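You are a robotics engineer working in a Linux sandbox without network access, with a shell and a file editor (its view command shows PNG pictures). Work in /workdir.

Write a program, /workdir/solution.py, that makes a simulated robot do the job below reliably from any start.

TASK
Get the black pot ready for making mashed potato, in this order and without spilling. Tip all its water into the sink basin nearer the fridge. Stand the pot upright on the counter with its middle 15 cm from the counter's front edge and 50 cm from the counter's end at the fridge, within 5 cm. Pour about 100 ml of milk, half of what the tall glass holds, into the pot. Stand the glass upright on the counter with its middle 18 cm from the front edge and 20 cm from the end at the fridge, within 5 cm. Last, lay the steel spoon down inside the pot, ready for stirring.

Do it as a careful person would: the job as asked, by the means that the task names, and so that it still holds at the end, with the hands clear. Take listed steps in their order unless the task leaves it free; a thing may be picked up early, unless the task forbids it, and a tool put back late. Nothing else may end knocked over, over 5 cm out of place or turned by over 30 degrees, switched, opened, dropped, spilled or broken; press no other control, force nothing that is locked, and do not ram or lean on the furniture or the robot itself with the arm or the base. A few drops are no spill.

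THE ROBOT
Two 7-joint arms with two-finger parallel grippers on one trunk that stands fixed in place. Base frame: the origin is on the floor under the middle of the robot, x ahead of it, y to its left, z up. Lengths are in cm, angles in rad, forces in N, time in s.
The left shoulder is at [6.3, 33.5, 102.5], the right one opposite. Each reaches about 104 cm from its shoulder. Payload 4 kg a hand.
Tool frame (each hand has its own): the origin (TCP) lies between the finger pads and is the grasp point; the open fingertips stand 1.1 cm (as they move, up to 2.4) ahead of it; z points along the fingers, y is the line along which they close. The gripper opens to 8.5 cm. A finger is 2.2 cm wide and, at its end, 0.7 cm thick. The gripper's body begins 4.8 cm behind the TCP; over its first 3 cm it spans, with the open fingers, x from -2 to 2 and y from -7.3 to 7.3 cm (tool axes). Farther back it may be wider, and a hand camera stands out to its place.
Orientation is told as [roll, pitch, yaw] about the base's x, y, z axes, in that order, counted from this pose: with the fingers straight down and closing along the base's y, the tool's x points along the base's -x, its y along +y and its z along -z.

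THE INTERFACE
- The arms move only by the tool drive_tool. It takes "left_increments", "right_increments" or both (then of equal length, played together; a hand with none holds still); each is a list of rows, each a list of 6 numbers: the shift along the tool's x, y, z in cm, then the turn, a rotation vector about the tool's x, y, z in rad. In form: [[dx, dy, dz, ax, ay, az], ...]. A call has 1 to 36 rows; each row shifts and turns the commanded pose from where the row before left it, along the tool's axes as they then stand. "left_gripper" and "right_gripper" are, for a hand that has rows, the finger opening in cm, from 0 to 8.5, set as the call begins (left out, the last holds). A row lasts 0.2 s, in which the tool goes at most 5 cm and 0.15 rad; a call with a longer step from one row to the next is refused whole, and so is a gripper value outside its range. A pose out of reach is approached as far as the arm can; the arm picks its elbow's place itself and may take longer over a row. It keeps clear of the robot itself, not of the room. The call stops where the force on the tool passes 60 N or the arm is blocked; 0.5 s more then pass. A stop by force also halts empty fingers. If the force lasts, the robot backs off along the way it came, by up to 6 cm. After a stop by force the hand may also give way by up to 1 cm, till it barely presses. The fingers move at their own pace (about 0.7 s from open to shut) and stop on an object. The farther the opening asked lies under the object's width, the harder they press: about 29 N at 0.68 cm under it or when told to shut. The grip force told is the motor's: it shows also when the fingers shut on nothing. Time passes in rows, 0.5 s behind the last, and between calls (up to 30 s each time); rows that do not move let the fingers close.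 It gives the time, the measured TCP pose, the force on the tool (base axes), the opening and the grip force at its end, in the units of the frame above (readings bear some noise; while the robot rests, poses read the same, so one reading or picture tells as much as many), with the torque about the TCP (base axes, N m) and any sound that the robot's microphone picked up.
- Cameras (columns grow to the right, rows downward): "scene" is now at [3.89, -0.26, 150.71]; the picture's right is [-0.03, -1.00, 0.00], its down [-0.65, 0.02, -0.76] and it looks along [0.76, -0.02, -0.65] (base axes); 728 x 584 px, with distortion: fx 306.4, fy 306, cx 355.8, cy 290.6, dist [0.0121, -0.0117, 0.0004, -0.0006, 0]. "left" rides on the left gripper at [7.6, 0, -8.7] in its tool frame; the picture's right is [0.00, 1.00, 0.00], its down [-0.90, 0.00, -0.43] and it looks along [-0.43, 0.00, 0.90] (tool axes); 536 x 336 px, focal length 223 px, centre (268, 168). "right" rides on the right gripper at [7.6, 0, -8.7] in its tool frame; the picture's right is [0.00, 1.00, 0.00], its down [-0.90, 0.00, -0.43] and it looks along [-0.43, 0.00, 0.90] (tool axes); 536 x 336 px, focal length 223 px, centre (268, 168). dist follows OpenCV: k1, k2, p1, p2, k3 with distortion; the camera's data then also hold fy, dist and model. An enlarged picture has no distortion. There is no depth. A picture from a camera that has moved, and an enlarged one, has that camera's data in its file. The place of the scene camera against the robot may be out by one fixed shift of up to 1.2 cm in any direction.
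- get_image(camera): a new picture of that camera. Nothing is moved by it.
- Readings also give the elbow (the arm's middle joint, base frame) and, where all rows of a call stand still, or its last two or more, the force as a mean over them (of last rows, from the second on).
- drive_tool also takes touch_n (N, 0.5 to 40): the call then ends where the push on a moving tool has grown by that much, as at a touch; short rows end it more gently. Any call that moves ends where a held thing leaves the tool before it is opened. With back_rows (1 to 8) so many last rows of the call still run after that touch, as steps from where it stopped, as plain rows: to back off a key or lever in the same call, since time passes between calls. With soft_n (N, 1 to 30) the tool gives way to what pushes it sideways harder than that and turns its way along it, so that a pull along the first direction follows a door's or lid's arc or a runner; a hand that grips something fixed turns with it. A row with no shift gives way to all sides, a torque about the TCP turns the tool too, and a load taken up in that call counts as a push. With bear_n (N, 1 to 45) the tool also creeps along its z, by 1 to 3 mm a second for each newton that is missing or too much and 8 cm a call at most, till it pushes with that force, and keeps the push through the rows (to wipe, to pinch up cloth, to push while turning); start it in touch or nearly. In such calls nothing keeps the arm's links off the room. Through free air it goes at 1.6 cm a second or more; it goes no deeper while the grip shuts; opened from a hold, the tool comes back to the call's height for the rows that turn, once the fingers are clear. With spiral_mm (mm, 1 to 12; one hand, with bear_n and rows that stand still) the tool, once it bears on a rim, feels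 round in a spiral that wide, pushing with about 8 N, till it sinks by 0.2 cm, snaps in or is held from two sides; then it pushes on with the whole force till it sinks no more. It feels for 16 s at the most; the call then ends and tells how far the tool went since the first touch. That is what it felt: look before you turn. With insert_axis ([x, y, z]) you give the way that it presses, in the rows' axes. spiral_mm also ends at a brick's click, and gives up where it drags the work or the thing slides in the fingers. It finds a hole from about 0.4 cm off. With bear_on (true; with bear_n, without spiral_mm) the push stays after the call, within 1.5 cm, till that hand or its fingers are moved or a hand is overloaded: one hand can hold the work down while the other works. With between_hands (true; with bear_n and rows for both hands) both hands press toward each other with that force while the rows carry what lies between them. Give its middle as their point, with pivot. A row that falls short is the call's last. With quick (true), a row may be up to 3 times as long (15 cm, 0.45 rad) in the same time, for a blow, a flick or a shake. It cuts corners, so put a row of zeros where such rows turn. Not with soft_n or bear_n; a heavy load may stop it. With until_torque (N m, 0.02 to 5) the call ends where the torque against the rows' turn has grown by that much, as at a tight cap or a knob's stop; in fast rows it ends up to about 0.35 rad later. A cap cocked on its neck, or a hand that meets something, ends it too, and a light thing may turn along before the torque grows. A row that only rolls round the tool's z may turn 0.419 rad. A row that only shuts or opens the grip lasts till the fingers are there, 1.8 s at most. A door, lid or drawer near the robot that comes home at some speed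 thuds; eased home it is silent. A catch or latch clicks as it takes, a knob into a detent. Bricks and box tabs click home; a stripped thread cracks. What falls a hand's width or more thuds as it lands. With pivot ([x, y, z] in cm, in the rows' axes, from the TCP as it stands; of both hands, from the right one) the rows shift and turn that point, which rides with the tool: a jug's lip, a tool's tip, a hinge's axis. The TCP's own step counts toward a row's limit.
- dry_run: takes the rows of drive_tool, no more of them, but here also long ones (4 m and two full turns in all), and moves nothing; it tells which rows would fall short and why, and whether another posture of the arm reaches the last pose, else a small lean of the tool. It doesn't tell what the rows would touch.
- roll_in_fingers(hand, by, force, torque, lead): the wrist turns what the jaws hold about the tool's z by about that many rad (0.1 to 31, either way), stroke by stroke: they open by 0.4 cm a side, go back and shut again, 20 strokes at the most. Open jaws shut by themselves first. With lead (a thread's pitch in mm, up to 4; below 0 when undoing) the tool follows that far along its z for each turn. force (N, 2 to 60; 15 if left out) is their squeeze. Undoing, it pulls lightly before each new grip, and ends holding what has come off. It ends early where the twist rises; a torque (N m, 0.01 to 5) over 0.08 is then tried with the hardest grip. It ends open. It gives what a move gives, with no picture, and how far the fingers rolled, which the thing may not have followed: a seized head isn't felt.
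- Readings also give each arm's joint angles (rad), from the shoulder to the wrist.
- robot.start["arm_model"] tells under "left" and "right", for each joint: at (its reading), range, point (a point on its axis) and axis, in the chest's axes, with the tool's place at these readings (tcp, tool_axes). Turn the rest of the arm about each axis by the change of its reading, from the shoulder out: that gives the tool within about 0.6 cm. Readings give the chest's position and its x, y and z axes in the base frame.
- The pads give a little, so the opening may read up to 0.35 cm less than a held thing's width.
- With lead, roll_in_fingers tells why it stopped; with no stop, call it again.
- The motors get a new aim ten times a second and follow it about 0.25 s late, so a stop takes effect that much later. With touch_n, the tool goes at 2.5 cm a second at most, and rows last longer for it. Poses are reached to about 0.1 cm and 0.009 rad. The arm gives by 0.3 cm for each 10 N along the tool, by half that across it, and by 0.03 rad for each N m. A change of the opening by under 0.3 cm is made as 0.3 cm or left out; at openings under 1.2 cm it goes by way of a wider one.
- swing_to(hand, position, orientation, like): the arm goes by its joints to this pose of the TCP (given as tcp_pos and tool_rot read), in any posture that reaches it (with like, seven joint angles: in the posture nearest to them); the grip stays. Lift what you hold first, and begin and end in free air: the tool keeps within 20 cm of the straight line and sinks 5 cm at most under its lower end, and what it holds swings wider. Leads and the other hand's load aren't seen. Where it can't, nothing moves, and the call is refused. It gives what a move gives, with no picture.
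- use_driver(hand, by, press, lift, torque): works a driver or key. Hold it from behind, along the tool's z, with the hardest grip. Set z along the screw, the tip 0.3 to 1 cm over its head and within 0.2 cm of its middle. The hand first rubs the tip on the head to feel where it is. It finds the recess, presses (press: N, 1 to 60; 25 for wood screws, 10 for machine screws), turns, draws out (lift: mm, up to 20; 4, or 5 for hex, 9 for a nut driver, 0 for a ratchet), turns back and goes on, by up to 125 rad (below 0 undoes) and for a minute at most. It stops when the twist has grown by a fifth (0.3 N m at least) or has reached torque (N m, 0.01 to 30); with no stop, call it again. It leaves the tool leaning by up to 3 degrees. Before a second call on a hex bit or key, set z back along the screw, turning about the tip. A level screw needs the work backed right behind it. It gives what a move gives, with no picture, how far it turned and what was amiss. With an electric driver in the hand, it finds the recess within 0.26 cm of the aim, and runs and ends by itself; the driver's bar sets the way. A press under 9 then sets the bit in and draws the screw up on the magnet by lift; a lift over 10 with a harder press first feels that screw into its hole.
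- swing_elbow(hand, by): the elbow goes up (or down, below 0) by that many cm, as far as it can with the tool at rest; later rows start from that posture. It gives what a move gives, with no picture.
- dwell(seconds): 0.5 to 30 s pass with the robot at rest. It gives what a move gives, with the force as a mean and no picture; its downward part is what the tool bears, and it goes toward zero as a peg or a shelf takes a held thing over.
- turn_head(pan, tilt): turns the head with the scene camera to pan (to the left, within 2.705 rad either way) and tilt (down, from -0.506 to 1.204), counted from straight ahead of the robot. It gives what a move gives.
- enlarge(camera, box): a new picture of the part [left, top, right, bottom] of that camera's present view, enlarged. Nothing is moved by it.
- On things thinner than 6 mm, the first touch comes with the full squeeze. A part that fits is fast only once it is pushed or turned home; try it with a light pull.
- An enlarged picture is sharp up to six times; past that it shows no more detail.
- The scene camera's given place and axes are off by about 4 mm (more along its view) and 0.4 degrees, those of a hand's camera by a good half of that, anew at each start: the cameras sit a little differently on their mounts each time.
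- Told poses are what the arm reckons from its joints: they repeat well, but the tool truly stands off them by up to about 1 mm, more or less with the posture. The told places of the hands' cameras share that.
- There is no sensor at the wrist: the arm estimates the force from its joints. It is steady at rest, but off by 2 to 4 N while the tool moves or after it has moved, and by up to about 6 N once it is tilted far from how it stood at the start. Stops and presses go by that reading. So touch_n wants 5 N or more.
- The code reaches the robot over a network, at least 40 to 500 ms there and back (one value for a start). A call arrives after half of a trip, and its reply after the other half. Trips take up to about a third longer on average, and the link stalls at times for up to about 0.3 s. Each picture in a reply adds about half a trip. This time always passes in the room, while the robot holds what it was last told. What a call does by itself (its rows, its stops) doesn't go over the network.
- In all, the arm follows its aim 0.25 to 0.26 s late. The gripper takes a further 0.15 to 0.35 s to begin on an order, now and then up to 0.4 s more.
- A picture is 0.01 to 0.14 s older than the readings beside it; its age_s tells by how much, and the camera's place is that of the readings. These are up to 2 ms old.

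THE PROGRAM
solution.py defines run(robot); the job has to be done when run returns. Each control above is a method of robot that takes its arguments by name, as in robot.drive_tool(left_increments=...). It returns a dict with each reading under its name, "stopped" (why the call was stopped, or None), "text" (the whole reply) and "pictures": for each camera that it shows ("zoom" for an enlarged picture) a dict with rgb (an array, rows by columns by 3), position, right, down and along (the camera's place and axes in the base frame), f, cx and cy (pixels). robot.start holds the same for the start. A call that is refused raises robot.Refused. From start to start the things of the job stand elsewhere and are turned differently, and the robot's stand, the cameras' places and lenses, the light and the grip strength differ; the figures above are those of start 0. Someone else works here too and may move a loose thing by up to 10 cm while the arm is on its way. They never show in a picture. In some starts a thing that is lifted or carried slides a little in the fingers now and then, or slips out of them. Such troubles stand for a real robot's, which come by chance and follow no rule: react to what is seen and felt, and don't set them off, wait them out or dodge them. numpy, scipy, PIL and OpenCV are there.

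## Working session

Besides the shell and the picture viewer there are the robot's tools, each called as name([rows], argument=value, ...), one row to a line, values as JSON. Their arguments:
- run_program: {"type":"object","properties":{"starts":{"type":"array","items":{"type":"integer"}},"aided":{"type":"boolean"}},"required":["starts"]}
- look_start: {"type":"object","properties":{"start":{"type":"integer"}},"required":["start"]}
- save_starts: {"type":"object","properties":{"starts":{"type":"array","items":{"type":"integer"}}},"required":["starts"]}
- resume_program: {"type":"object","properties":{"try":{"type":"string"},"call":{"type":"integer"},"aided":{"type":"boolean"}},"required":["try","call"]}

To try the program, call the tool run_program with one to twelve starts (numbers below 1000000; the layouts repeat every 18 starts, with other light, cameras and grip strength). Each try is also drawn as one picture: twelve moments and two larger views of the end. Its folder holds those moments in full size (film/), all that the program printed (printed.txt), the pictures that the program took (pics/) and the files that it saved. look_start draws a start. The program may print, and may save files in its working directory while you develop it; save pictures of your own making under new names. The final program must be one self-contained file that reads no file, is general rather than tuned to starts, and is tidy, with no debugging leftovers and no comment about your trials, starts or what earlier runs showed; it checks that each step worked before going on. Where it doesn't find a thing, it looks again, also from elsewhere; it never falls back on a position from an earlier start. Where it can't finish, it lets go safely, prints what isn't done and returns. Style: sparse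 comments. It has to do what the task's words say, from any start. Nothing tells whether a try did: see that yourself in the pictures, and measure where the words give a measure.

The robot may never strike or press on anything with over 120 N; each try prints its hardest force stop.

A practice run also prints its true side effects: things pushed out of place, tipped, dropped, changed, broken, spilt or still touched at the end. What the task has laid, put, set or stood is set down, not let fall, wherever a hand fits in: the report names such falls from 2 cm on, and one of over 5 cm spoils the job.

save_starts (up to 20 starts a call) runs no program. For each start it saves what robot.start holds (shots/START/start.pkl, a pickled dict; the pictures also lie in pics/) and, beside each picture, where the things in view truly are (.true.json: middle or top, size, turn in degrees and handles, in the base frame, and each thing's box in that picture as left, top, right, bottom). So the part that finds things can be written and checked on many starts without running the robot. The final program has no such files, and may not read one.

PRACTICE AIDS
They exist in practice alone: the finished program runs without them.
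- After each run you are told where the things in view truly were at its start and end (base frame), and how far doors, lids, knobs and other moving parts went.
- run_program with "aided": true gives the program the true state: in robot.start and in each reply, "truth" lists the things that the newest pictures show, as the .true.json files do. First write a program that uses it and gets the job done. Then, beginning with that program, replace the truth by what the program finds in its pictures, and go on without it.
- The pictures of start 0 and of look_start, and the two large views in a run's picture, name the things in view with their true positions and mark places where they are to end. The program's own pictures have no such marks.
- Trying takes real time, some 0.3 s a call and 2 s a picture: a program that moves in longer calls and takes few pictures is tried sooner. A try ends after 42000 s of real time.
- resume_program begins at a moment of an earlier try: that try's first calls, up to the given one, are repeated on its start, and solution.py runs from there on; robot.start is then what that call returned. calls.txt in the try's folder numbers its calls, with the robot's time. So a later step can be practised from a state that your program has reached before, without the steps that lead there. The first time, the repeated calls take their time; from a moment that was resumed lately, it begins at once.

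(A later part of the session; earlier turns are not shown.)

```bash
cd /workdir && ls -la . src dev runs && wc -l src/*.py && cat src/a_geom.py
```

```text
.:
total 72
drwxr-xr-x  8 agent agent  4096 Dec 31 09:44 .
drwxr-xr-x 22 root  root   4096 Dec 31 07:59 ..
drwxr-xr-x  2 agent agent  4096 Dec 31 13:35 dev
drwxr-xr-x  2 agent agent  4096 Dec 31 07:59 pics
drwxr-xr-x 11 agent agent  4096 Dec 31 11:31 runs
drwxr-xr-x 20 agent agent  4096 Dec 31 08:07 shots
-rw-r--r--  1 agent agent 40860 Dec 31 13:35 solution.py
drwxr-xr-x  2 agent agent  4096 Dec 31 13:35 src
drwxr-xr-x  3 agent agent  4096 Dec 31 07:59 start0

dev:
total 112
drwxr-xr-x 2 agent agent  4096 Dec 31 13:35 .
drwxr-xr-x 8 agent agent  4096 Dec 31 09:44 ..
-rw-r--r-- 1 agent agent  2801 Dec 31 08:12 base.py
-rw-r--r-- 1 agent agent  1555 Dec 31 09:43 cam.py
-rw-r--r-- 1 agent agent 19390 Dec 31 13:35 d_job_draft.py
-rw-r--r-- 1 agent agent   855 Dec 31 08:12 e1.py
-rw-r--r-- 1 agent agent  2341 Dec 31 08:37 e2.py
-rw-r--r-- 1 agent agent  2419 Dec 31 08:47 e3.py
-rw-r--r-- 1 agent agent  2625 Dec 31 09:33 e4.py
-rw-r--r-- 1 agent agent  3554 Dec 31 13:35 fake.py
-rw-r--r-- 1 agent agent   390 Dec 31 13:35 fk.sh
-rw-r--r-- 1 agent agent   932 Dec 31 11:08 ikfit.py
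-rw-r--r-- 1 agent agent   857 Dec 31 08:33 k1.py
-rw-r--r-- 1 agent agent   930 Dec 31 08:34 k2.py
-rw-r--r-- 1 agent agent  1287 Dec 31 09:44 k3.py
-rw-r--r-- 1 agent agent  1364 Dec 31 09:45 k4.py
-rw-r--r-- 1 agent agent  1004 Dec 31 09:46 k5.py
-rw-r--r-- 1 agent agent   934 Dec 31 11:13 k6.py
-rw-r--r-- 1 agent agent   596 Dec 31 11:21 k7.py
-rw-r--r-- 1 agent agent   708 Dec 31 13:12 k8.py
-rw-r--r-- 1 agent agent  2112 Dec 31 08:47 kin.py
-rw-r--r-- 1 agent agent   770 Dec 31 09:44 lay.py
-rw-r--r-- 1 agent agent   716 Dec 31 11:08 logpics.py
-rw-r--r-- 1 agent agent   425 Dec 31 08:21 mont.py

runs:
total 44
drwxr-xr-x 11 agent agent 4096 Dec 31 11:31 .
drwxr-xr-x  8 agent agent 4096 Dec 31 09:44 ..
drwxr-xr-x  4 agent agent 4096 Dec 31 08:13 002_start0
drwxr-xr-x  4 agent agent 4096 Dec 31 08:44 003_start0
drwxr-xr-x  4 agent agent 4096 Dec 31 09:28 004_start0
drwxr-xr-x  4 agent agent 4096 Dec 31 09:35 005_start0
drwxr-xr-x  4 agent agent 4096 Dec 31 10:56 006_start1
drwxr-xr-x  4 agent agent 4096 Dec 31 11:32 007_start2
drwxr-xr-x  4 agent agent 4096 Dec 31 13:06 007_start3
drwxr-xr-x  4 agent agent 4096 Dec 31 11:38 007_start4
drwxr-xr-x  4 agent agent 4096 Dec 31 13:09 007_start5

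src:
total 56
drwxr-xr-x 2 agent agent  4096 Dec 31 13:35 .
drwxr-xr-x 8 agent agent  4096 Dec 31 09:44 ..
-rw-r--r-- 1 agent agent 11407 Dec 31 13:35 a_geom.py
-rw-r--r-- 1 agent agent  2593 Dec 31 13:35 b_eyes_stub.py
-rw-r--r-- 1 agent agent  3787 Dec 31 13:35 c_body.py
-rw-r--r-- 1 agent agent  9208 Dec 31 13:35 d_plan.py
-rw-r--r-- 1 agent agent 11994 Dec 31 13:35 e_job.py
-rw-r--r-- 1 agent agent  1871 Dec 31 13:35 z_log.py
  285 src/a_geom.py
   64 src/b_eyes_stub.py
   78 src/c_body.py
  170 src/d_plan.py
  294 src/e_job.py
   40 src/z_log.py
  931 total
"""Empty the black pot into the sink, pour half the milk into it and lay the spoon inside.

Lengths are in cm. The counter frame has its origin at the counter's front corner by the fridge,
x toward the wall, y toward the sink and z up from the top.
"""
from itertools import product

import cv2
import numpy as np
from scipy import ndimage
from scipy.interpolate import PchipInterpolator
from scipy.optimize import brentq, least_squares, minimize
from scipy.spatial.transform import Rotation

HANDS = ("left", "right")
SIDE = {"left": 1, "right": -1}
X, Y, Z = np.eye(3)
DEG = np.pi / 180

POT_GOAL = np.array([15.0, 50.0])
GLASS_GOAL = np.array([18.0, 20.0])
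MILK_ML = 100.0

POT_RADIUS, POT_HEIGHT, POT_FLOOR = 12.3, 10.6, 0.4
HANDLE_REACH, HANDLE_HEIGHT = 15.4, 8.8
HANDLE_LOOP = np.array([[4.0, 11.8], [4.0, 13.3], [3.7, 14.7], [2.6, 15.4], [1.3, 15.4], [0.0, 15.4]])
GLASS_Z = np.array([0.0, 1.0, 2.0, 3.3, 5.0, 6.0, 8.0, 9.7, 12.0, 15.0])
GLASS_R = np.array([3.1, 3.05, 2.85, 2.75, 3.15, 3.5, 4.2, 4.5, 4.35, 4.0])
GLASS_WALL, GLASS_FLOOR, GLASS_HEIGHT = 0.2, 0.9, 15.0
SPOON_LENGTH = 18.9


class Trouble(Exception):
    """A step did not work out."""


def shift(x=0.0, y=0.0, z=0.0):
    pose = np.eye(4)
    pose[:3, 3] = x, y, z
    return pose


def turn(axis, angle):
    x, y, z = axis
    cross = np.array([[0, -z, y, 0], [z, 0, -x, 0], [-y, x, 0, 0], [0, 0, 0, 0]])
    return np.eye(4) + np.sin(angle) * cross + (1 - np.cos(angle)) * cross @ cross


def make_pose(position, rotation):
    pose = shift(*position)
    pose[:3, :3] = rotation
    return pose


def inverse(pose):
    return np.linalg.inv(pose)


def place(pose, points):
    return np.asarray(points, float) @ pose[:3, :3].T + pose[:3, 3]


def yaw_of(pose):
    return np.arctan2(pose[1, 0], pose[0, 0])


def twist(a, b):
    """The shift and rotation vector that lead from pose a to pose b, in a's axes."""
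    step = inverse(a) @ b
    return np.r_[step[:3, 3], Rotation.from_matrix(step[:3, :3]).as_rotvec()]


def from_twist(step):
    return make_pose(step[:3], Rotation.from_rotvec(step[3:]).as_matrix())


def gap(a, b):
    step = twist(a, b)
    return np.linalg.norm(step[:3]), np.linalg.norm(step[3:])


def line(a, b, pace=3.0, spin=0.12, ease=False):
    distance, angle = gap(a, b)
    count = int(max(distance / pace, angle / spin) * (1.5 if ease else 1)) + 1
    shares = np.arange(1, count + 1) / count
    if ease:
        shares = shares ** 2 * (3 - 2 * shares)
    step = twist(a, b)
    return [a @ from_twist(step * share) for share in shares]


def chain(poses, pace=3.0, spin=0.12):
    return [step for a, b in zip(poses, poses[1:]) for step in line(a, b, pace, spin)]


def aim(heading, dip):
    """Tool orientation with the fingers toward the heading, dipped below level, camera on top."""
    level = make_pose((0, 0, 0), np.c_[Z, -Y, X])
    return turn(Z, heading) @ turn(Y, dip) @ level


def ring(radius, height, count=90):
    angles = np.linspace(0, 2 * np.pi, count, endpoint=False)
    return np.c_[radius * np.cos(angles), radius * np.sin(angles), np.full(count, height)]


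class Arm:
    """Kinematics of one arm, from the model that the robot tells."""

    def __init__(self, start, hand):
        model = start["arm_model"][hand]
        chest = shift(*start["chest position"])
        self.side = SIDE[hand]
        self.home = np.array(model["at"])
        self.low, self.high = np.array(model["range"]).T
        self.points = place(chest, model["point"])
        self.axes = np.array(model["axis"]) / np.linalg.norm(model["axis"], axis=1)[:, None]
        axes = Rotation.from_matrix(np.array(model["tool_axes"]).T).as_matrix()
        self.tool = chest @ make_pose(model["tcp"], axes)

    def forward(self, joints):
        link, points, axes = np.eye(4), [], []
        for point, axis, angle in zip(self.points, self.axes, joints - self.home):
            points.append(place(link, point))
            axes.append(link[:3, :3] @ axis)
            link = link @ turn(axis, angle)
            link[:3, 3] = points[-1] - link[:3, :3] @ point
        return link @ self.tool, np.array(points), np.array(axes)

    def track(self, pose, joints):
        """The nearest joint angles that reach the pose, or None."""
        for _ in range(25):
            tool, points, axes = self.forward(joints)
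            error = (twist(tool, pose).reshape(2, 3) @ tool[:3, :3].T / [[30], [1]]).ravel()
            if np.abs(error).max() < 1e-3:
                return joints
            jacobian = np.vstack([np.cross(axes, tool[:3, 3] - points).T / 30, axes.T])
            step = jacobian.T @ np.linalg.solve(jacobian @ jacobian.T + 1e-4 * np.eye(6), error)
            joints = np.clip(joints + step * min(1, 0.5 / np.abs(step).max()), self.low, self.high)
        return None

    def postures(self, path, joints):
        """The joint angles that the arm passes through along tool poses, or None."""
        passed = [joints]
        for pose in path:
            passed.append(self.track(pose, passed[-1]))
            if passed[-1] is None:
                return None
        return passed

    def posture(self, pose, wrist_up=False):
        """Joint angles for the pose with the elbow up and the wrist bent down or up, or None."""
        wrist = place(pose, place(inverse(self.tool), self.points[5])) - self.points[1]
        upper, fore = np.linalg.norm(self.points[[3, 5]] - self.points[[1, 3]], axis=1)
        span = np.linalg.norm(wrist)
        if not upper - fore < span < upper + fore:
            return None
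        elbow = np.arccos((span ** 2 - upper ** 2 - fore ** 2) / (2 * upper * fore))
        lean = np.arccos(wrist[2] / span) - np.arcsin(fore * np.sin(elbow) / span)
        joints = np.array([-self.side * np.arctan2(wrist[1], wrist[0]), lean, 0, elbow, 0, 0, 0])
        tool, _, axes = self.forward(joints)
        basis = np.c_[np.cross(axes[5], axes[4]), axes[5], axes[4]]
        rest = basis.T @ pose[:3, :3] @ tool[:3, :3].T @ basis
        sign = -1 if wrist_up else 1
        joints[4:] = (np.arctan2(sign * rest[1, 2], sign * rest[0, 2]),
                      sign * np.arccos(np.clip(rest[2, 2], -1, 1)),
                      np.arctan2(sign * rest[2, 1], -sign * rest[2, 0]))
        return self.track(pose, np.clip(joints, self.low, self.high))

    def slack(self, joints):
        """How far the joints are from their ends and the elbow from straight."""
        return min((joints - self.low).min(), (self.high - joints).min(), joints[3] - 0.25)

    def spheres(self, joints):
        elbow, wrist = self.forward(joints)[1][[3, 5]]
        return np.c_[np.linspace(elbow, wrist, 5), [6.5, 4.8, 4.3, 4.5, 6.0]]


def hand_spheres(pose, opening):
    """The hand from fingertips to wrist, as rows of centre and radius."""
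    half = opening / 2
    ahead = np.sqrt(33.05 - (half - 0.57) ** 2) - 4.4
    joint = np.array([0, half + 1.9, ahead - 4.0, 1.4])
    knuckle = np.array([0, 5.0 + 0.16 * half, -6.35 - 0.55 * half, 1.4])
    side = np.array([[0.6, half + 0.35, ahead + 0.6, 0.5], [-0.6, half + 0.35, ahead + 0.6, 0.5],
                     [0, half + 0.5, ahead - 1.2, 1.0], joint, (joint + knuckle) / 2, knuckle,
                     [5.3, 2.8, -15.6, 2.2]])
    body = np.array([[0, 0, -10, 3.8], [0, 0, -13, 3.9], [0, 0, -17, 3.9], [0, 0, -21, 4.0],
                     [0, 0, -26, 4.8], [8.2, 0, -10.1, 2.2]])
    return moved(pose, np.vstack([side, side * [1, -1, 1, 1], body]))


def moved(pose, spheres):
    return np.c_[place(pose, spheres[:, :3]), spheres[:, 3]]


def handle_points():
    loops = np.vstack([HANDLE_LOOP * signs for signs in product((1, -1), repeat=2)])
    return np.c_[loops, np.full(len(loops), HANDLE_HEIGHT)]


def pot_spheres(pose):
    points = np.vstack([ring(POT_RADIUS - 0.7, POT_HEIGHT - 0.7, 48), ring(10.8, 0.7, 48), handle_points()])
    return np.c_[place(pose, points), np.full(len(points), 0.7)]


def glass_spheres(pose):
    return moved(pose, np.array([[0, 0, 2.5, 3.6], [0, 0, 8.5, 4.5], [0, 0, 12.0, 5.0]]))


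class Kitchen:
    """What is known of the room: the counter frame and the poses of the things, in the base frame."""

    FURNITURE = np.array([
        [[-10, -90, -90], [70, -3.5, 90]],   # fridge
        [[31, -5, 45], [70, 70, 130]],       # wall cabinet
        [[35.5, 0, 0], [70, 13.5, 22]],      # bottles along the back
        [[44, 0, 0], [70, 46, 29]],
        [[41, 109, 0], [70, 122, 31]],       # tap
    ])

    def __init__(self, counter):
        self.counter = counter
        self.basin = None
        self.things = {}

    def at(self, x, y, z=0.0, yaw=0.0):
        return self.counter @ shift(x, y, z) @ turn(Z, yaw)

    def spot(self, pose):
        return place(inverse(self.counter), pose[:3, 3])[:2]

    def clearance(self, spheres, **changes):
        """Least distance from the spheres to furniture and things; changes move things or drop them."""
        points = spheres[:, :3]
        local = place(inverse(self.counter), points)[:, None]
        beyond = np.maximum(self.FURNITURE[:, 0] - local, local - self.FURNITURE[:, 1])
        distances = [np.linalg.norm(np.maximum(beyond, 0), axis=2).min(axis=1)]
        for name, pose in {**self.things, **changes}.items():
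            if pose is None:
                continue
            local = place(inverse(pose), points)
            for x, y, radius, bottom, top in SHAPES[name]:
                across = np.hypot(local[:, 0] - x, local[:, 1] - y) - radius
                above = np.maximum(local[:, 2] - top, bottom - local[:, 2])
                inside = np.minimum(np.maximum(across, above), 0)
                distances.append(np.hypot(np.maximum(across, 0), np.maximum(above, 0)) + inside)
        return (np.min(distances, axis=0) - spheres[:, 3]).min()


# Upright cylinders that enclose each thing: x, y, radius, bottom, top.
SHAPES = {
    "pot": [(0, 0, 11.8, 0, 9.6), (0, 0, POT_RADIUS, 9.6, POT_HEIGHT)]
           + [(x, y, 2.5, 7.9, 9.6) for x in (-2.4, 0, 2.4) for y in (-13.9, 13.9)],
    "glass": [(0, 0, 3.5, 0, 6), (0, 0, 4.55, 6, 13), (0, 0, 4.2, 13, GLASS_HEIGHT)],
    "colander": [(0, 0, 8.5, 0, 5), (0, 0, 10.6, 5, 10.5)]
                + [(x, y, 2.8, 9.5, 14) for x in (-3, 0, 3) for y in (-11.2, 11.2)],
    "spoon": [(x, 0, 1.0, 0, 1.8) for x in np.arange(-8.5, 4, 1.5)] + [(5.3, 0, 2, 0, 1.8), (7.5, 0, 2, 0, 1.8)],
}


def handle_grip(hand, lean):
    """The tool's pose on its handle in the pot's frame, leaning outward about the bar."""
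    side = SIDE[hand]
    return shift(0, side * HANDLE_REACH, HANDLE_HEIGHT) @ turn(X, -side * lean) @ aim(0, np.pi / 2)


def glass_grip():
    """The tool's pose on the glass's waist, in a glass frame whose x is the way of approach."""
    return shift(-0.3, 0, 4.1) @ aim(0, 12 * DEG)


def milk_volume(level):
    heights = np.linspace(GLASS_FLOOR, level, 200)
    areas = np.pi * (np.interp(heights, GLASS_Z, GLASS_R) - GLASS_WALL) ** 2
    return areas.mean() * (level - GLASS_FLOOR)


def kept_volume(tilt):
    """What the glass holds below its lip at this tilt."""
    heights = np.linspace(GLASS_FLOOR, GLASS_HEIGHT, 300)
    radii = np.interp(heights, GLASS_Z, GLASS_R) - GLASS_WALL
    chord = np.clip((radii[-1] - (GLASS_HEIGHT - heights) / np.tan(tilt)) / radii, -1, 1)
    areas = radii ** 2 * (np.arccos(chord) - chord * np.sqrt(1 - chord ** 2))
    return areas.mean() * (GLASS_HEIGHT - GLASS_FLOOR)
```

```bash
cd /workdir && cat src/b_eyes_stub.py src/c_body.py src/d_plan.py
```

```text
class Eyes:
    NAMES = {"pot": "black pot", "glass": "tall glass", "spoon": "spoon", "counter": "sink counter"}

    def __init__(self, body):
        self.body = body; self.robot = body.robot; self.T = {}; self.last = {}
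        self.note(self.robot.start)
        for h in HANDS: self.keep(h, self.robot.start["pictures"][h])

    def keep(self, camera, c):
        P = make_pose(c["position"], np.c_[c["right"], c["down"], c["along"]])
        self.last[camera] = c, (P if camera == "scene" else inverse(self.body.measured(camera)) @ P)

    def note(self, d):
        for t in d.get("truth") or []: self.T[t["name"]] = t

    def take(self, camera):
        d = self.robot.get_image(camera=camera); self.note(d); self.keep(camera, d["pictures"][camera])

    def zoom(self, camera, point, radius):
        c, P = self.last[camera]
        if camera != "scene": P = self.body.measured(camera) @ P
        x, y, z = place(inverse(P), point)
        H, W = c["rgb"].shape[:2]
        r = radius * c["f"] / max(z, 1)
        if r > H * 0.45: return self.take(camera)
        w = r * W / H
        u = np.clip(c["cx"] + c["f"] * x / z, w, W - w); v = np.clip(c["cy"] + c["f"] * y / z, r, H - r)
        self.note(self.robot.enlarge(camera=camera, box=[int(u - w), int(v - r), int(u + w), int(v + r)]))

    def true(self, name):
        t = self.T[self.NAMES[name]]; c = t["centre"]
        if name == "counter": return shift(c[0] - 33.0, c[1] - 107.9, 91.5)
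        return shift(c[0], c[1], t["foot_top_z"][0]) @ turn(Z, (t["yaw"] + (180 if name == "pot" else 0)) * DEG)

    BALL = {"pot": (7, 19), "glass": (7.5, 10), "spoon": (1, 12)}

    def survey(self):
        for c in HANDS + ("scene",): self.take(c)
        for y in (-28, 22): self.zoom("scene", (55, y, 92), 30)
        K = Kitchen(self.true("counter")); K.basin = np.array([10.2, 75.5])
        K.things["colander"] = K.at(38.2, 54.5, 0, 32 * DEG)
        return K

    def shots(self, name, pose, cameras):
        h, r = self.BALL[name]
        for c in cameras: self.zoom(c, place(pose, (0, 0, h)), r)

    def find(self, name, K):
        self.shots(name, self.true(name), ["scene", "left" if name == "pot" else "right"])
        return self.true(name)

    def inspect(self, name, known):
        self.shots(name, known, ["scene", "right"] + ["left"] * (name != "spoon"))
        P = self.true(name)
        return make_pose(P[:3, 3], known[:3, :3]) if name == "glass" else P

    def held(self, name, pose):
        self.shots(name, pose, ["left", "right"] + ["scene"] * (name != "pot"))
        return pose


TILT = 45


class Body:
    """Moves the arms along lists of tool poses and keeps track of what was commanded."""

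    def __init__(self, robot):
        self.robot = robot
        self.reading = robot.start
        self.arms = {hand: Arm(robot.start, hand) for hand in HANDS}
        self.pose = {hand: self.measured(hand) for hand in HANDS}

    def measured(self, hand):
        rotation = Rotation.from_euler("xyz", self.reading[hand + "_tool_rot"]).as_matrix()
        return make_pose(self.reading[hand + "_tcp_pos"], rotation @ np.diag([-1, 1, -1]))

    def joints(self, hand):
        return np.array(self.reading[hand + "_joint angles"])

    def wrist_up(self, hand):
        return self.joints(hand)[5] < 0

    def width(self, hand):
        return self.reading[hand + "_gripper_width"]

    def spheres(self, hand, joints=None, opening=None):
        joints = self.joints(hand) if joints is None else joints
        tool = self.arms[hand].forward(joints)[0]
        return np.vstack([hand_spheres(tool, opening or self.width(hand)), self.arms[hand].spheres(joints)])

    def follow(self, paths, grips=None, touch=None):
        """Plays the paths together. Returns True if a touch ended them."""
        count = max(map(len, paths.values()))
        paths = {hand: path + path[-1:] * (count - len(path)) for hand, path in paths.items()}
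        options = {hand + "_gripper": opening for hand, opening in (grips or {}).items()}
        if touch:
            options["touch_n"] = touch
        for first in range(0, count, 36):
            parts = {hand: [self.pose[hand]] + path[first:first + 36] for hand, path in paths.items()}
            rows = {hand + "_increments": [twist(a, b).tolist() for a, b in zip(part, part[1:])]
                    for hand, part in parts.items()}
            self.reading = self.robot.drive_tool(**rows, **options)
            stopped = self.reading["stopped"]
            astray = [hand for hand, part in parts.items() if not self.settle(hand, part, stopped)]
            if stopped and touch and "as much as was asked" in stopped:
                return True
            if stopped or astray:
                raise Trouble(stopped or f"the {astray[0]} hand fell short of its pose")
        return False

    def settle(self, hand, path, stopped):
        """Notes where on the path the commanded pose has ended. False if the hand is not there."""
        measured, pose = self.measured(hand), path[-1]
        if stopped:
            pose = min(chain(path, 0.05, 0.01), key=lambda step: np.dot(gap(step, measured), (1, 5)))
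        distance, angle = gap(pose, measured)
        arrived = distance < 1.3 and angle < 0.08
        self.pose[hand] = pose if arrived else measured
        return arrived

    def move(self, goals, pace=3.0, spin=0.12, grips=None, touch=None):
        """Straight, eased moves that end together."""
        paths = {hand: line(self.pose[hand], goal, pace, spin, ease=not touch) for hand, goal in goals.items()}
        return self.follow(paths, grips, touch)

    def grip(self, grips):
        self.follow({hand: [self.pose[hand]] * 5 for hand in grips}, grips)

    def raise_elbow(self, hand):
        self.reading = self.robot.swing_elbow(hand=hand, by=15)

    def swing(self, hand, joints):
        pose = self.arms[hand].forward(joints)[0]
        angles = Rotation.from_matrix(pose[:3, :3] @ np.diag([-1, 1, -1])).as_euler("xyz")
        self.reading = self.robot.swing_to(hand=hand, position=pose[:3, 3].tolist(),
                                           orientation=angles.tolist(), like=joints.tolist())
        self.pose[hand] = pose
        if not self.settle(hand, [pose], None) or self.reading["stopped"]:
            raise Trouble(self.reading["stopped"] or f"the {hand} arm did not take its posture")


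REST = {"left": np.array([-0.06, -0.46, 0.52, 1.89, -0.71, 1.37, 1.31]),
        "right": np.array([-0.32, -0.52, 0.36, 1.61, -0.54, 1.52, 0.91])}
WRIST_UP = np.array([1.12, -0.18, 0.0, 2.16, -1.55, -1.08, 1.2])
TRUNK = np.array([[x, y, z, r] for x, y, r, top in ((6, 33, 5.5, 106), (6, -33, 5.5, 106), (-2, 0, 3.5, 150))
                  for z in range(85, top, 4)])
OPENING = {"pot": 3.0, "glass": 8.5, "spoon": 2.6}


def approach(name, grasp):
    """Tool poses from the one at the grasp out to free air."""
    if name == "pot":
        return [grasp, grasp @ shift(z=-3.5), shift(-2, 0, 3.5) @ grasp @ shift(z=-3.5)]
    if name == "glass":
        back = shift(*-7.2 * grasp[:2, 2]) @ grasp
        return [grasp, back, shift(z=5) @ back, shift(z=14) @ back]
    return [grasp, shift(z=4) @ grasp, shift(z=8) @ grasp, shift(-4, 0, 17) @ grasp]


def best_of(options, room_of, enough):
    """The option with most room, up to enough, less its cost. Options are (cost, option); returns (room, option)."""
    best = -np.inf, -np.inf, None
    for cost, option in sorted(options, key=lambda pair: pair[0]):
        if enough - cost <= best[0]:
            break
        room = room_of(option)
        if min(room, enough) - cost > best[0]:
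            best = min(room, enough) - cost, room, option
    return best[1:]


class Planner:
    """Chooses grips, stands and routes that keep the arms clear of the kitchen and of each other."""

    def __init__(self, body):
        self.body = body
        self.kitchen = None

    def room(self, hand, joints, opening=None, alone=True, **changes):
        spheres = self.body.spheres(hand, joints, opening)
        others = np.vstack([TRUNK] + [self.body.spheres(other) for other in HANDS if alone and other != hand])
        apart = np.linalg.norm(spheres[:, None, :3] - others[:, :3], axis=2) - spheres[:, 3:] - others[:, 3]
        return min(self.kitchen.clearance(spheres, **changes), apart.min() - 2)

    def room_at(self, hand, poses, name, **changes):
        """Least clearance over tool poses at the named thing; minus infinity if one is out of reach."""
        arm, least = self.body.arms[hand], np.inf
        for pose in poses:
            joints = arm.posture(pose, wrist_up=name == "glass")
            if joints is None or arm.slack(joints) < 0.05:
                return -np.inf
            room = self.room(hand, joints, OPENING[name], False, **{name: None, **changes})
            least = min(least, room, 30 * arm.slack(joints))
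        return least

    def grasp_room(self, name, pose, grips, **changes):
        return min(self.room_at(hand, approach(name, pose @ grip), name, **changes) for hand, grip in grips.items())

    def pot_grips(self, pot):
        options = [(0.05 * abs(lean - 19), {hand: handle_grip(hand, lean * DEG) for hand in HANDS})
                   for lean in (16, 19, 22)]
        return best_of(options, lambda grips: self.grasp_room("pot", pot, grips), 2)

    def glass_grips(self, glass, **changes):
        options = [(0.002 * abs(heading + 15), {"left": turn(Z, heading * DEG - yaw_of(glass)) @ glass_grip()})
                   for heading in range(-60, 36, 4)]
        return best_of(options, lambda grips: self.grasp_room("glass", glass, grips, spoon=None, **changes), 4)

    def spoon_grips(self, spoon, **changes):
        options = []
        for flip, roll, pitch, along in product((0, np.pi), (0, -7, 7, -14, 14), (0, 10, -10, 20), (1, -1.5)):
            grip = turn(Z, flip) @ turn(X, roll * DEG) @ aim(0, (90 - pitch) * DEG) @ shift(z=-2.4)
            tips = hand_spheres(grip, OPENING["spoon"])
            grip = shift(along, 0, 0.1 - (tips[:, 2] - tips[:, 3]).min()) @ grip
            backward = 1 - np.cos(yaw_of(spoon) + flip)
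            options.append((0.04 * abs(roll) + 0.03 * abs(pitch) + 0.3 * (1 - along) + 0.8 * backward, {"right": grip}))
        return best_of(options, lambda grips: self.grasp_room("spoon", spoon, grips, **changes), 3)

    def pot_stand(self, grips):
        """The pose at the pot's goal that leaves most room for the hands, now and at the glass."""
        def room_of(pot):
            return min(self.kitchen.clearance(pot_spheres(pot), pot=None, colander=None),
                       self.grasp_room("pot", pot, grips),
                       self.glass_grips(self.kitchen.things["glass"], pot=pot)[0])

        options = []
        for side, yaw in product((0, 1.5, 3), range(-24, 25, 6)):
            stands = [self.kitchen.at(*POT_GOAL + (-forward, side), 0, yaw * DEG) for forward in (0, 1, 2)]
            clear = [pot for pot in stands if self.kitchen.clearance(pot_spheres(pot), pot=None, glass=None) > 1.5]
            options.append((0.3 * side + 0.004 * abs(yaw), (clear + stands[-1:])[0]))
        return best_of(options, room_of, 2.5)

    def glass_stand(self, grips):
        """The pose at the glass's goal that leaves most room for the hands, now and at the spoon."""
        def headed(glass):
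            options = [(0.002 * abs(heading + 15), glass @ turn(Z, heading * DEG)) for heading in range(-60, 20, 4)]
            return best_of(options, lambda stand: self.grasp_room("glass", stand, grips, spoon=None), 4)

        def room_of(glass):
            return min(headed(glass)[0], self.kitchen.clearance(glass_spheres(glass), glass=None),
                       max(self.spoon_grips(self.kitchen.things["spoon"], glass=glass)[0], 0.4))

        options = [(0.3 * np.hypot(*offset), self.kitchen.at(*GLASS_GOAL + offset))
                   for offset in product((0, -2, 2), repeat=2)]
        room, glass = best_of(options, room_of, 2)
        return room, None if glass is None else headed(glass)[1]

    def spoon_bed(self, grips):
        """The spoon's pose on the pot's floor, turned little from how it is held."""
        arm, here = self.body.arms["right"], self.body.pose["right"]

        def room_of(spoon):
            poses = [shift(z=rise) @ spoon @ grips["right"] for rise in (17, 8, 0)]
            passed = arm.postures(line(here, poses[0]) + poses, self.body.joints("right"))
            if passed is None:
                return -np.inf
            return min(self.room_at("right", poses, "spoon", pot=None), 20 * min(map(arm.slack, passed[2:])))

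        beds = [self.kitchen.things["pot"] @ shift(z=POT_FLOOR) @ turn(Z, yaw * DEG) for yaw in range(0, 360, 15)]
        return best_of([(gap(bed @ grips["right"], here)[1], bed) for bed in beds], room_of, 3)

    def route(self, hand, goal, end, alone):
        """The simplest clear way to the goal that ends near the given posture, as tool poses."""
        arm, here, start = self.body.arms[hand], self.body.pose[hand], self.body.joints(hand)
        if end is None:
            raise Trouble(f"a pose is out of the {hand} arm's reach")
        options = [[]]
        for aside, rise in product((0, 10), (0, 6, 12)):
            vias = [arm.track(shift(0, aside, rise) @ pose, joints) for pose, joints in ((here, start), (goal, end))]
            options += [vias[:1], vias[1:], vias] if aside or rise else []
        best = 0.3, None
        for vias in options:
            keys = [start] + [joints for joints in vias if joints is not None] + [end]
            poses = [arm.forward(joints)[0] for a, b in zip(keys, keys[1:])
                     for joints in np.linspace(a, b, int(np.linalg.norm(b - a) / 0.11) + 2)[1:]]
            path = chain([here] + poses[:-1] + [goal], 4.5, 0.145)
            postures = arm.postures(path, start)
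            if postures is None or np.abs(postures[-1] - end).max() > 1.3:
                continue
            if min(pose[2, 3] for pose in path) < min(here[2, 3], goal[2, 3]) - 4:
                continue
            if self.kitchen is None:
                return path
            rooms = [self.room(hand, joints, alone=alone) for joints in postures]
            if min(rooms) > min(4, rooms[0] - 0.3, max(rooms[-1] - 0.3, 0.3)):
                return path
            best = max(best, (min(rooms), path), key=lambda option: option[0])
        if best[1] is None:
            raise Trouble(f"there is no clear way for the {hand} arm")
        return best[1]

    def travel(self, goals, grips=None, ends=None):
        ends = ends or {hand: self.body.arms[hand].posture(goal, self.body.wrist_up(hand))
                        for hand, goal in goals.items()}
        self.body.follow({hand: self.route(hand, goals[hand], ends[hand], len(goals) == 1) for hand in goals}, grips)

    def rest(self):
        """Draws the arms back to where their cameras look over the counter."""
        ends = {hand: WRIST_UP if self.body.wrist_up(hand) else REST[hand] for hand in HANDS if not self.rests(hand)}
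        if ends:
            goals = {hand: self.body.arms[hand].forward(joints)[0] for hand, joints in ends.items()}
            self.travel(goals, dict.fromkeys(goals, OPENING["glass"]), ends)
        for hand in ends:
            if not self.rests(hand):
                self.body.swing(hand, REST[hand])

    def rests(self, hand):
        near = gap(self.body.pose[hand], self.body.arms[hand].forward(REST[hand])[0])[0] < 1.5
        return near and np.abs(self.body.joints(hand) - REST[hand]).max() < 0.4
```

```bash
cd /workdir && cat src/e_job.py src/z_log.py; cat dev/fk.sh; cat dev/cam.py dev/logpics.py
```

```text
# The pot's way over the basin: tilt in degrees, and the pouring lip from the basin's near corner.
TIPPING = np.array([[0, -10, 5, 14.5], [12, -3, 13, 13], [35, 7, 17, 10.5], [55, 13, 18.5, 7.5],
                    [75, 15, 19, 5.5], [92, 15, 19, 5], [107, 15, 19, 5]])
HELD_WIDTH = {"pot": (1.1, 1.9), "glass": (5.2, 7.2), "spoon": (0.25, 1.6)}
LEAST_ROOM = 0.1


def eased(keys, count):
    """Rows of a table, interpolated along a path that starts and ends at rest."""
    shares = np.arange(1, count + 1) / count
    return PchipInterpolator(np.linspace(0, 1, len(keys)), keys)(shares ** 2 * (3 - 2 * shares))


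def pouring(pot, tilt):
    """The glass's pose over the pot at a tilt; it sinks into the pot as it lies over."""
    height = np.interp(tilt / DEG, (0, 25, 50, 68), (20.5, 19.5, 16.5, 13.0))
    dip = np.interp(tilt / DEG, (20, 60), (0, 12 * DEG))
    middle = shift(*pot[:3, 3]) @ turn(Z, -5 * DEG) @ shift(1, 1.5 * np.sin(tilt), height)
    return middle @ turn(X, tilt) @ turn(Z, -dip) @ shift(z=-GLASS_HEIGHT / 2)


def roomy(choice, what):
    room, option = choice
    print("room", what, room)
    if room < LEAST_ROOM:
        raise Trouble(f"there is no room {what}")
    return option


class Job:
    def __init__(self, robot):
        self.robot = robot
        self.body = Body(robot)
        self.eyes = Eyes(self.body)
        self.plan = Planner(self.body)
        self.kitchen = None
        self.busy_with = None
        self.grips = {}
        self.trail = []
        self.milk_to_keep = None

    def survey(self):
        self.body.reading = self.robot.turn_head(pan=0.0, tilt=0.75)
        self.plan.rest()
        self.kitchen = self.plan.kitchen = self.eyes.survey()
        for name in ("pot", "glass", "spoon"):
            self.locate(name)

    def locate(self, name):
        pose = self.eyes.find(name, self.kitchen)
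        if pose is None:
            raise Trouble(f"the {name} was not found")
        self.kitchen.things[name] = pose
        return pose

    def confirm(self, name):
        """Looks closely at the thing and makes sure that it is still where it was."""
        known = self.kitchen.things[name]
        seen = self.eyes.inspect(name, known)
        if seen is None or np.dot(gap(known, seen), (1, 8)) > 1.6:
            raise Trouble(f"the {name} is not where it was seen before")
        self.kitchen.things[name] = seen
        return seen

    # Taking, carrying and setting down

    def take(self, name, grips):
        def stage(index):
            return {hand: approach(name, self.kitchen.things[name] @ grip)[index] for hand, grip in grips.items()}

        self.plan.travel(stage(-1), dict.fromkeys(grips, OPENING[name]))
        self.confirm(name)
        self.busy_with, self.grips = name, grips
        if name != "pot":
            self.body.move(stage(2), 2.5)
        self.body.move(stage(1), 2)
        pose = self.confirm(name)
        if name == "spoon":
            grasp = stage(0)["right"]
            self.body.move({"right": shift(z=1) @ grasp}, 1.5)
            self.body.move({"right": shift(z=-0.8) @ grasp}, 0.15, touch=6)
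            self.body.move({"right": shift(z=0.25) @ self.body.pose["right"]})
            self.grips = {"right": inverse(pose) @ self.body.pose["right"]}
        else:
            self.body.move(stage(1))
            self.body.move(stage(0), 0.5, touch=9)
        if any(gap(self.body.pose[hand], grasp)[0] > 0.8 for hand, grasp in stage(0).items()):
            raise Trouble(f"a hand met something on its way to the {name}")
        self.body.grip(dict.fromkeys(grips, 0.0))
        self.trail = [pose]
        self.check_hold()

    def holding(self):
        least, most = HELD_WIDTH[self.busy_with]
        return [hand for hand in self.grips if self.trail and least < self.body.width(hand) < most]

    def check_hold(self):
        if len(self.holding()) < len(self.grips):
            raise Trouble(f"the {self.busy_with} is not held")

    def held_pose(self):
        hand, grip = next(iter(self.grips.items()))
        return self.body.pose[hand] @ inverse(grip)

    def carry(self, poses, touch=None):
        poses = chain([self.held_pose()] + poses, 3, 0.1)
        self.trail += poses
        paths = {hand: chain([self.body.pose[hand]] + [pose @ grip for pose in poses], 4.9, 0.148)
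                 for hand, grip in self.grips.items()}
        touched = self.body.follow(paths, touch=touch)
        self.check_hold()
        return touched

    def carry_to(self, pose, pace, touch=None):
        return self.carry(line(self.held_pose(), pose, pace, 0.06, ease=not touch), touch)

    def look_at_held(self):
        """Sees how the thing now sits in the fingers."""
        pose = self.eyes.held(self.busy_with, self.held_pose())
        if pose is None:
            raise Trouble(f"the {self.busy_with} was not seen in the fingers")
        self.grips = {hand: inverse(pose) @ self.body.pose[hand] for hand in self.grips}
        return pose

    def set_down(self, stand, touch=7):
        self.carry_to(shift(z=1.2) @ stand, 1.2)
        if not self.carry_to(shift(z=-1.2) @ stand, 0.15, touch):
            raise Trouble(f"the {self.busy_with} did not come to rest")
        self.kitchen.things[self.busy_with] = stand
        self.trail = []

    def withdraw(self):
        name, hands = self.busy_with, list(self.grips)
        self.trail = []
        if name:
            self.body.grip(dict.fromkeys(hands, OPENING[name]))
            self.busy_with, self.grips = None, {}
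            self.body.follow({hand: chain(approach(name, self.body.pose[hand]), 1.5) for hand in hands})
        self.plan.rest()

    def let_go(self):
        """Takes what is still held back the way it came, sets it down and clears the hands."""
        if self.trail and self.holding():
            lost = [hand for hand in self.grips if hand not in self.holding()]
            for hand in lost:
                del self.grips[hand]
                self.body.follow({hand: chain(approach(self.busy_with, self.body.pose[hand]), 1.5)})
            stand, trail, way = self.trail[0], self.trail, [self.held_pose()]
            while trail and gap(way[-1], stand)[0] > 2:
                distances = np.array([np.dot(gap(way[-1], pose), (1, 20)) for pose in trail])
                index = np.argmax(distances < distances.min() + 0.7)
                way, trail = way + [trail[index]], trail[:index]
            self.carry(way)
            self.set_down(stand)
        self.withdraw()

    def stands_at(self, name, goal):
        return np.linalg.norm(self.kitchen.spot(self.locate(name)) - goal) < 4.2

    # The pot

    def take_pot(self):
        self.locate("glass")
        self.take("pot", roomy(self.plan.pot_grips(self.locate("pot")), "for the hands at the pot"))
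        self.carry_to(shift(z=3.5) @ self.held_pose(), 0.8)

    def tipped(self, key):
        tilt, x, y, z = key
        lip = self.kitchen.at(*self.kitchen.basin + (x, y), z, -12 * DEG)
        return lip @ turn(Y, -tilt * DEG) @ shift(POT_RADIUS, 0, -POT_HEIGHT)

    def empty_pot(self):
        self.take_pot()
        self.carry_to(self.tipped(TIPPING[0]), 2.5)
        self.look_at_held()
        self.carry([self.tipped(key) for key in eased(TIPPING[:4], 24)])
        self.body.raise_elbow("right")
        self.carry([self.tipped(key) for key in eased(TIPPING[3:], 36)])
        self.robot.dwell(seconds=4)
        upturned = self.look_at_held()[2, 2] < np.cos(97 * DEG)
        self.carry([self.tipped(key) for key in eased(TIPPING[::-1], 32)])
        self.body.raise_elbow("right")
        if not upturned:
            raise Trouble("the pot did not tip far enough to drain")

    def stand_pot(self):
        if self.trail:
            self.look_at_held()
            self.locate("glass")
        elif self.stands_at("pot", POT_GOAL):
            return
        else:
            self.take_pot()
        stand = roomy(self.plan.pot_stand(self.grips), "for the pot at its place")
        self.carry_to(shift(-1, 0, 3) @ stand, 2.5)
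        self.set_down(stand)
        self.withdraw()
        if not self.stands_at("pot", POT_GOAL):
            raise Trouble("the pot does not stand at its place")

    # The glass

    def take_glass(self):
        self.locate("spoon")
        self.locate("pot")
        glass = self.locate("glass")
        grips = roomy(self.plan.glass_grips(glass), "for the hand at the glass")
        self.kitchen.things["glass"] = glass @ grips["left"] @ inverse(glass_grip())
        self.body.swing("left", WRIST_UP)
        self.take("glass", {"left": glass_grip()})
        self.carry_to(shift(z=13) @ self.held_pose(), 1.5)

    def pour_milk(self):
        self.take_glass()
        self.look_at_held()
        pot = self.confirm("pot")
        self.carry_to(pouring(pot, 0), 1.8)
        self.look_at_held()
        tilt = TILT * DEG
        self.carry([pouring(pot, angle) for angle in eased([0, tilt - 0.2], 18)])
        self.look_at_held()
        self.carry([pouring(pot, angle) for angle in eased([tilt - 0.2, tilt], 18)])
        self.robot.dwell(seconds=3)
        self.carry([pouring(pot, angle) for angle in eased([tilt, 0], 22)])
        self.look_at_held()

    def stand_glass(self):
        if not self.trail:
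            if self.stands_at("glass", GLASS_GOAL):
                return
            self.take_glass()
        stand = roomy(self.plan.glass_stand(self.grips), "for the glass at its place")
        self.carry_to(shift(z=13) @ stand, 2)
        self.carry_to(shift(z=3) @ stand, 1.5)
        self.look_at_held()
        self.set_down(stand, 6)
        self.withdraw()
        if not self.stands_at("glass", GLASS_GOAL):
            raise Trouble("the glass does not stand at its place")

    # The spoon

    def lay_spoon(self):
        self.locate("pot")
        self.take("spoon", roomy(self.plan.spoon_grips(self.locate("spoon")), "for the hand at the spoon"))
        self.carry(chain(approach("spoon", self.held_pose()), 1.2))
        self.eyes.held("spoon", self.held_pose())
        self.confirm("pot")
        bed = roomy(self.plan.spoon_bed(self.grips), "for the hand over the pot")
        self.carry_to(shift(z=17) @ bed, 3)
        self.eyes.held("spoon", self.held_pose())
        touched = self.carry_to(shift(z=1.2) @ bed, 0.5, touch=10) or self.carry_to(shift(z=-1) @ bed, 0.15, touch=6)
        if not touched or gap(self.held_pose(), bed)[0] > 2:
            raise Trouble("the spoon did not come to rest on the pot's floor")
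        self.carry_to(shift(z=0.2) @ self.held_pose(), 1)
        self.body.grip({"right": OPENING["spoon"]})
        self.busy_with, self.grips, self.trail = None, {}, []
        self.kitchen.things["spoon"] = bed
        self.body.move({"right": shift(z=16) @ self.body.pose["right"]})
        self.eyes.held("spoon", bed)

    def finish(self):
        self.plan.rest()
        self.stand_pot()
        self.stand_glass()


def run(robot):
    job = Job(robot)
    steps = [("look over the counter", job.survey),
             ("tip the water into the sink", job.empty_pot),
             ("stand the pot at its place", job.stand_pot),
             ("pour the milk into the pot", job.pour_milk),
             ("stand the glass at its place", job.stand_glass),
             ("lay the spoon in the pot", job.lay_spoon),
             ("clear the hands and check the result", job.finish)]
    for index, (words, step) in enumerate(steps):
        for _ in range(5):
            try:
                step()
                break
            except (Trouble, robot.Refused) as trouble:
                print(f"Trouble while trying to {words}: {trouble}")
            try:
                job.let_go()
            except (Trouble, robot.Refused) as trouble:
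                print(f"Trouble while letting go: {trouble}")
                job.withdraw()
        else:
            print("Not done: " + "; ".join(words for words, _ in steps[index:]))
            return
    print("Done.")


class Logged:
    def __init__(self, robot):
        self._r = robot; self.start = robot.start; self.Refused = robot.Refused; self.log = [("start", {}, robot.start)]; self.seen = {}
        import time; self.time = time.time; self.t0 = self.time()

    def __getattr__(self, name):
        def call(**kw):
            d = getattr(self._r, name)(**kw); self.log.append((name, kw, d)); n = len(self.log) - 1
            if name in ("drive_tool", "swing_to", "swing_elbow"):
                hs = [h for h in HANDS if h + "_increments" in kw or kw.get("hand") == h]
                print(n, name, "t", d["t"], "rt", int(self.time() - self.t0), len(kw.get(hs[0] + "_increments", [])), "STOP " + d["stopped"] if d["stopped"] else "")
                for h in hs:
                    print("     ", h[0], d[h + "_tcp_pos"], "F", d[h + "_ft_force"], "w", d[h + "_gripper_width"], d[h + "_grasp_force"], "q", np.round(d[h + "_joint angles"], 2).tolist())
            elif name in ("get_image", "enlarge"): print(n, name, kw)
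            for l in d["text"].split("\n"):
                if not l.startswith(("t:", "left_", "right_", "chest", "head", "taken", "left joints", "right joints")): print("   NOTE", l)
            for t in d.get("truth") or []:
                if t["name"] in ("black pot", "tall glass", "spoon", "colander"):
                    v = (t["centre"], t["yaw"], t.get("tilt"))
                    if self.seen.get(t["name"]) != v: print("   TRUE", t["name"], *v)
                    self.seen[t["name"]] = v
            return d
        return call


_run = run


def run(robot):
    import pickle, traceback
    np.set_printoptions(precision=2, suppress=True)
    r = Logged(robot)
    try:
        _run(r)
    except Exception:
        print(traceback.format_exc())
    with open("log.pkl", "wb") as f: pickle.dump(r.log, f)
    print(" " * 1500 + "end")
cd /workdir/src; cat a_geom.py b_eyes_stub.py c_body.py d_plan.py e_job.py z_log.py > ../solution.py; cd ..
python dev/fake.py 0 1 2 3 4 5 6 7 8 > /tmp/f1.txt 2>&1 & python dev/fake.py 9 10 11 12 13 14 15 16 17 > /tmp/f2.txt 2>&1; wait; cat /tmp/f1.txt /tmp/f2.txt | grep -v "^tilt\|^touch" | sed 's/np.float64//g; s/\(\.[0-9][0-9]\)[0-9]*/\1/g; s/  */ /g' | tr '\n' '|' | sed 's/== /\n/g'
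import json,numpy as np,cv2
from PIL import Image
def load(p):
    c=json.load(open(p+'.json'))
    for k in('position','right','down','along'): c[k]=np.array(c[k])
    if 'dist' in c: c['dist']=np.array(c['dist'],float)
    c['rgb']=np.array(Image.open(p+'.png').convert('RGB')); return c
def ray(c,uv):
    uv=np.atleast_2d(np.array(uv,float))
    K=np.array([[c['f'],0,c['cx']],[0,c.get('fy',c['f']),c['cy']],[0,0,1]])
    n=cv2.undistortPoints(uv[:,None],K,c.get('dist',np.zeros(5)))[:,0]
    return c['along']+n[:,:1]*c['right']+n[:,1:]*c['down']
def hit(c,uv,val,ax=2):
    d=ray(c,uv); return c['position']+d*((val-c['position'][ax])/d[:,ax])[:,None]
def proj(c,P):
    d=np.atleast_2d(P)-c['position']; z=d@c['along']; x=d@c['right']/z; y=d@c['down']/z
    if c.get('dist') is not None:
        k1,k2,p1,p2,k3=c['dist']; r=x*x+y*y; g=1+k1*r+k2*r*r+k3*r**3
        x,y=x*g+2*p1*x*y+p2*(r+2*x*x),y*g+p1*(r+2*y*y)+2*p2*x*y
    return np.c_[c['cx']+c['f']*x,c['cy']+c.get('fy',c['f'])*y]
def ortho(c,x0,x1,y0,y1,z,res):
    xs=np.arange(x1,x0,-res); ys=np.arange(y1,y0,-res)
    X,Y=np.meshgrid(xs,ys,indexing='ij'); P=np.c_[X.ravel(),Y.ravel(),np.full(X.size,z)]
    m=proj(c,P).astype(np.float32).reshape(*X.shape,2)
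    return cv2.remap(c['rgb'],m[...,0],m[...,1],cv2.INTER_LINEAR)
def tri(*obs):
    A=np.zeros((3,3));b=np.zeros(3)
    for c,uv in obs:
        d=ray(c,uv)[0]; d/=np.linalg.norm(d); M=np.eye(3)-np.outer(d,d); A+=M; b+=M@c['position']
    p=np.linalg.solve(A,b); return p,[np.linalg.norm(proj(c,p)[0]-uv).round(1) for c,uv in obs]
import sys,pickle
from PIL import Image,ImageDraw
run,out,cols,scale=sys.argv[1],sys.argv[2],int(sys.argv[3]),float(sys.argv[4])
L=pickle.load(open(run+'/log.pkl','rb'))
ims=[]
for n in map(int,sys.argv[5:]):
    for k,c in L[n][2]['pictures'].items():
        i=Image.fromarray(c['rgb']); i=i.resize((int(i.width*scale),int(i.height*scale)),Image.LANCZOS); ImageDraw.Draw(i).text((3,3),f"{n} {L[n][1].get('camera',k)}",fill=(0,255,0)); ims.append(i)
w=max(i.width for i in ims)
rows=[ims[k:k+cols] for k in range(0,len(ims),cols)]
W=Image.new('RGB',(w*cols,sum(max(i.height for i in r) for r in rows))); y=0
for r in rows:
    for k,i in enumerate(r): W.paste(i,(w*k,y))
    y+=max(i.height for i in r)
W.save(out)
```

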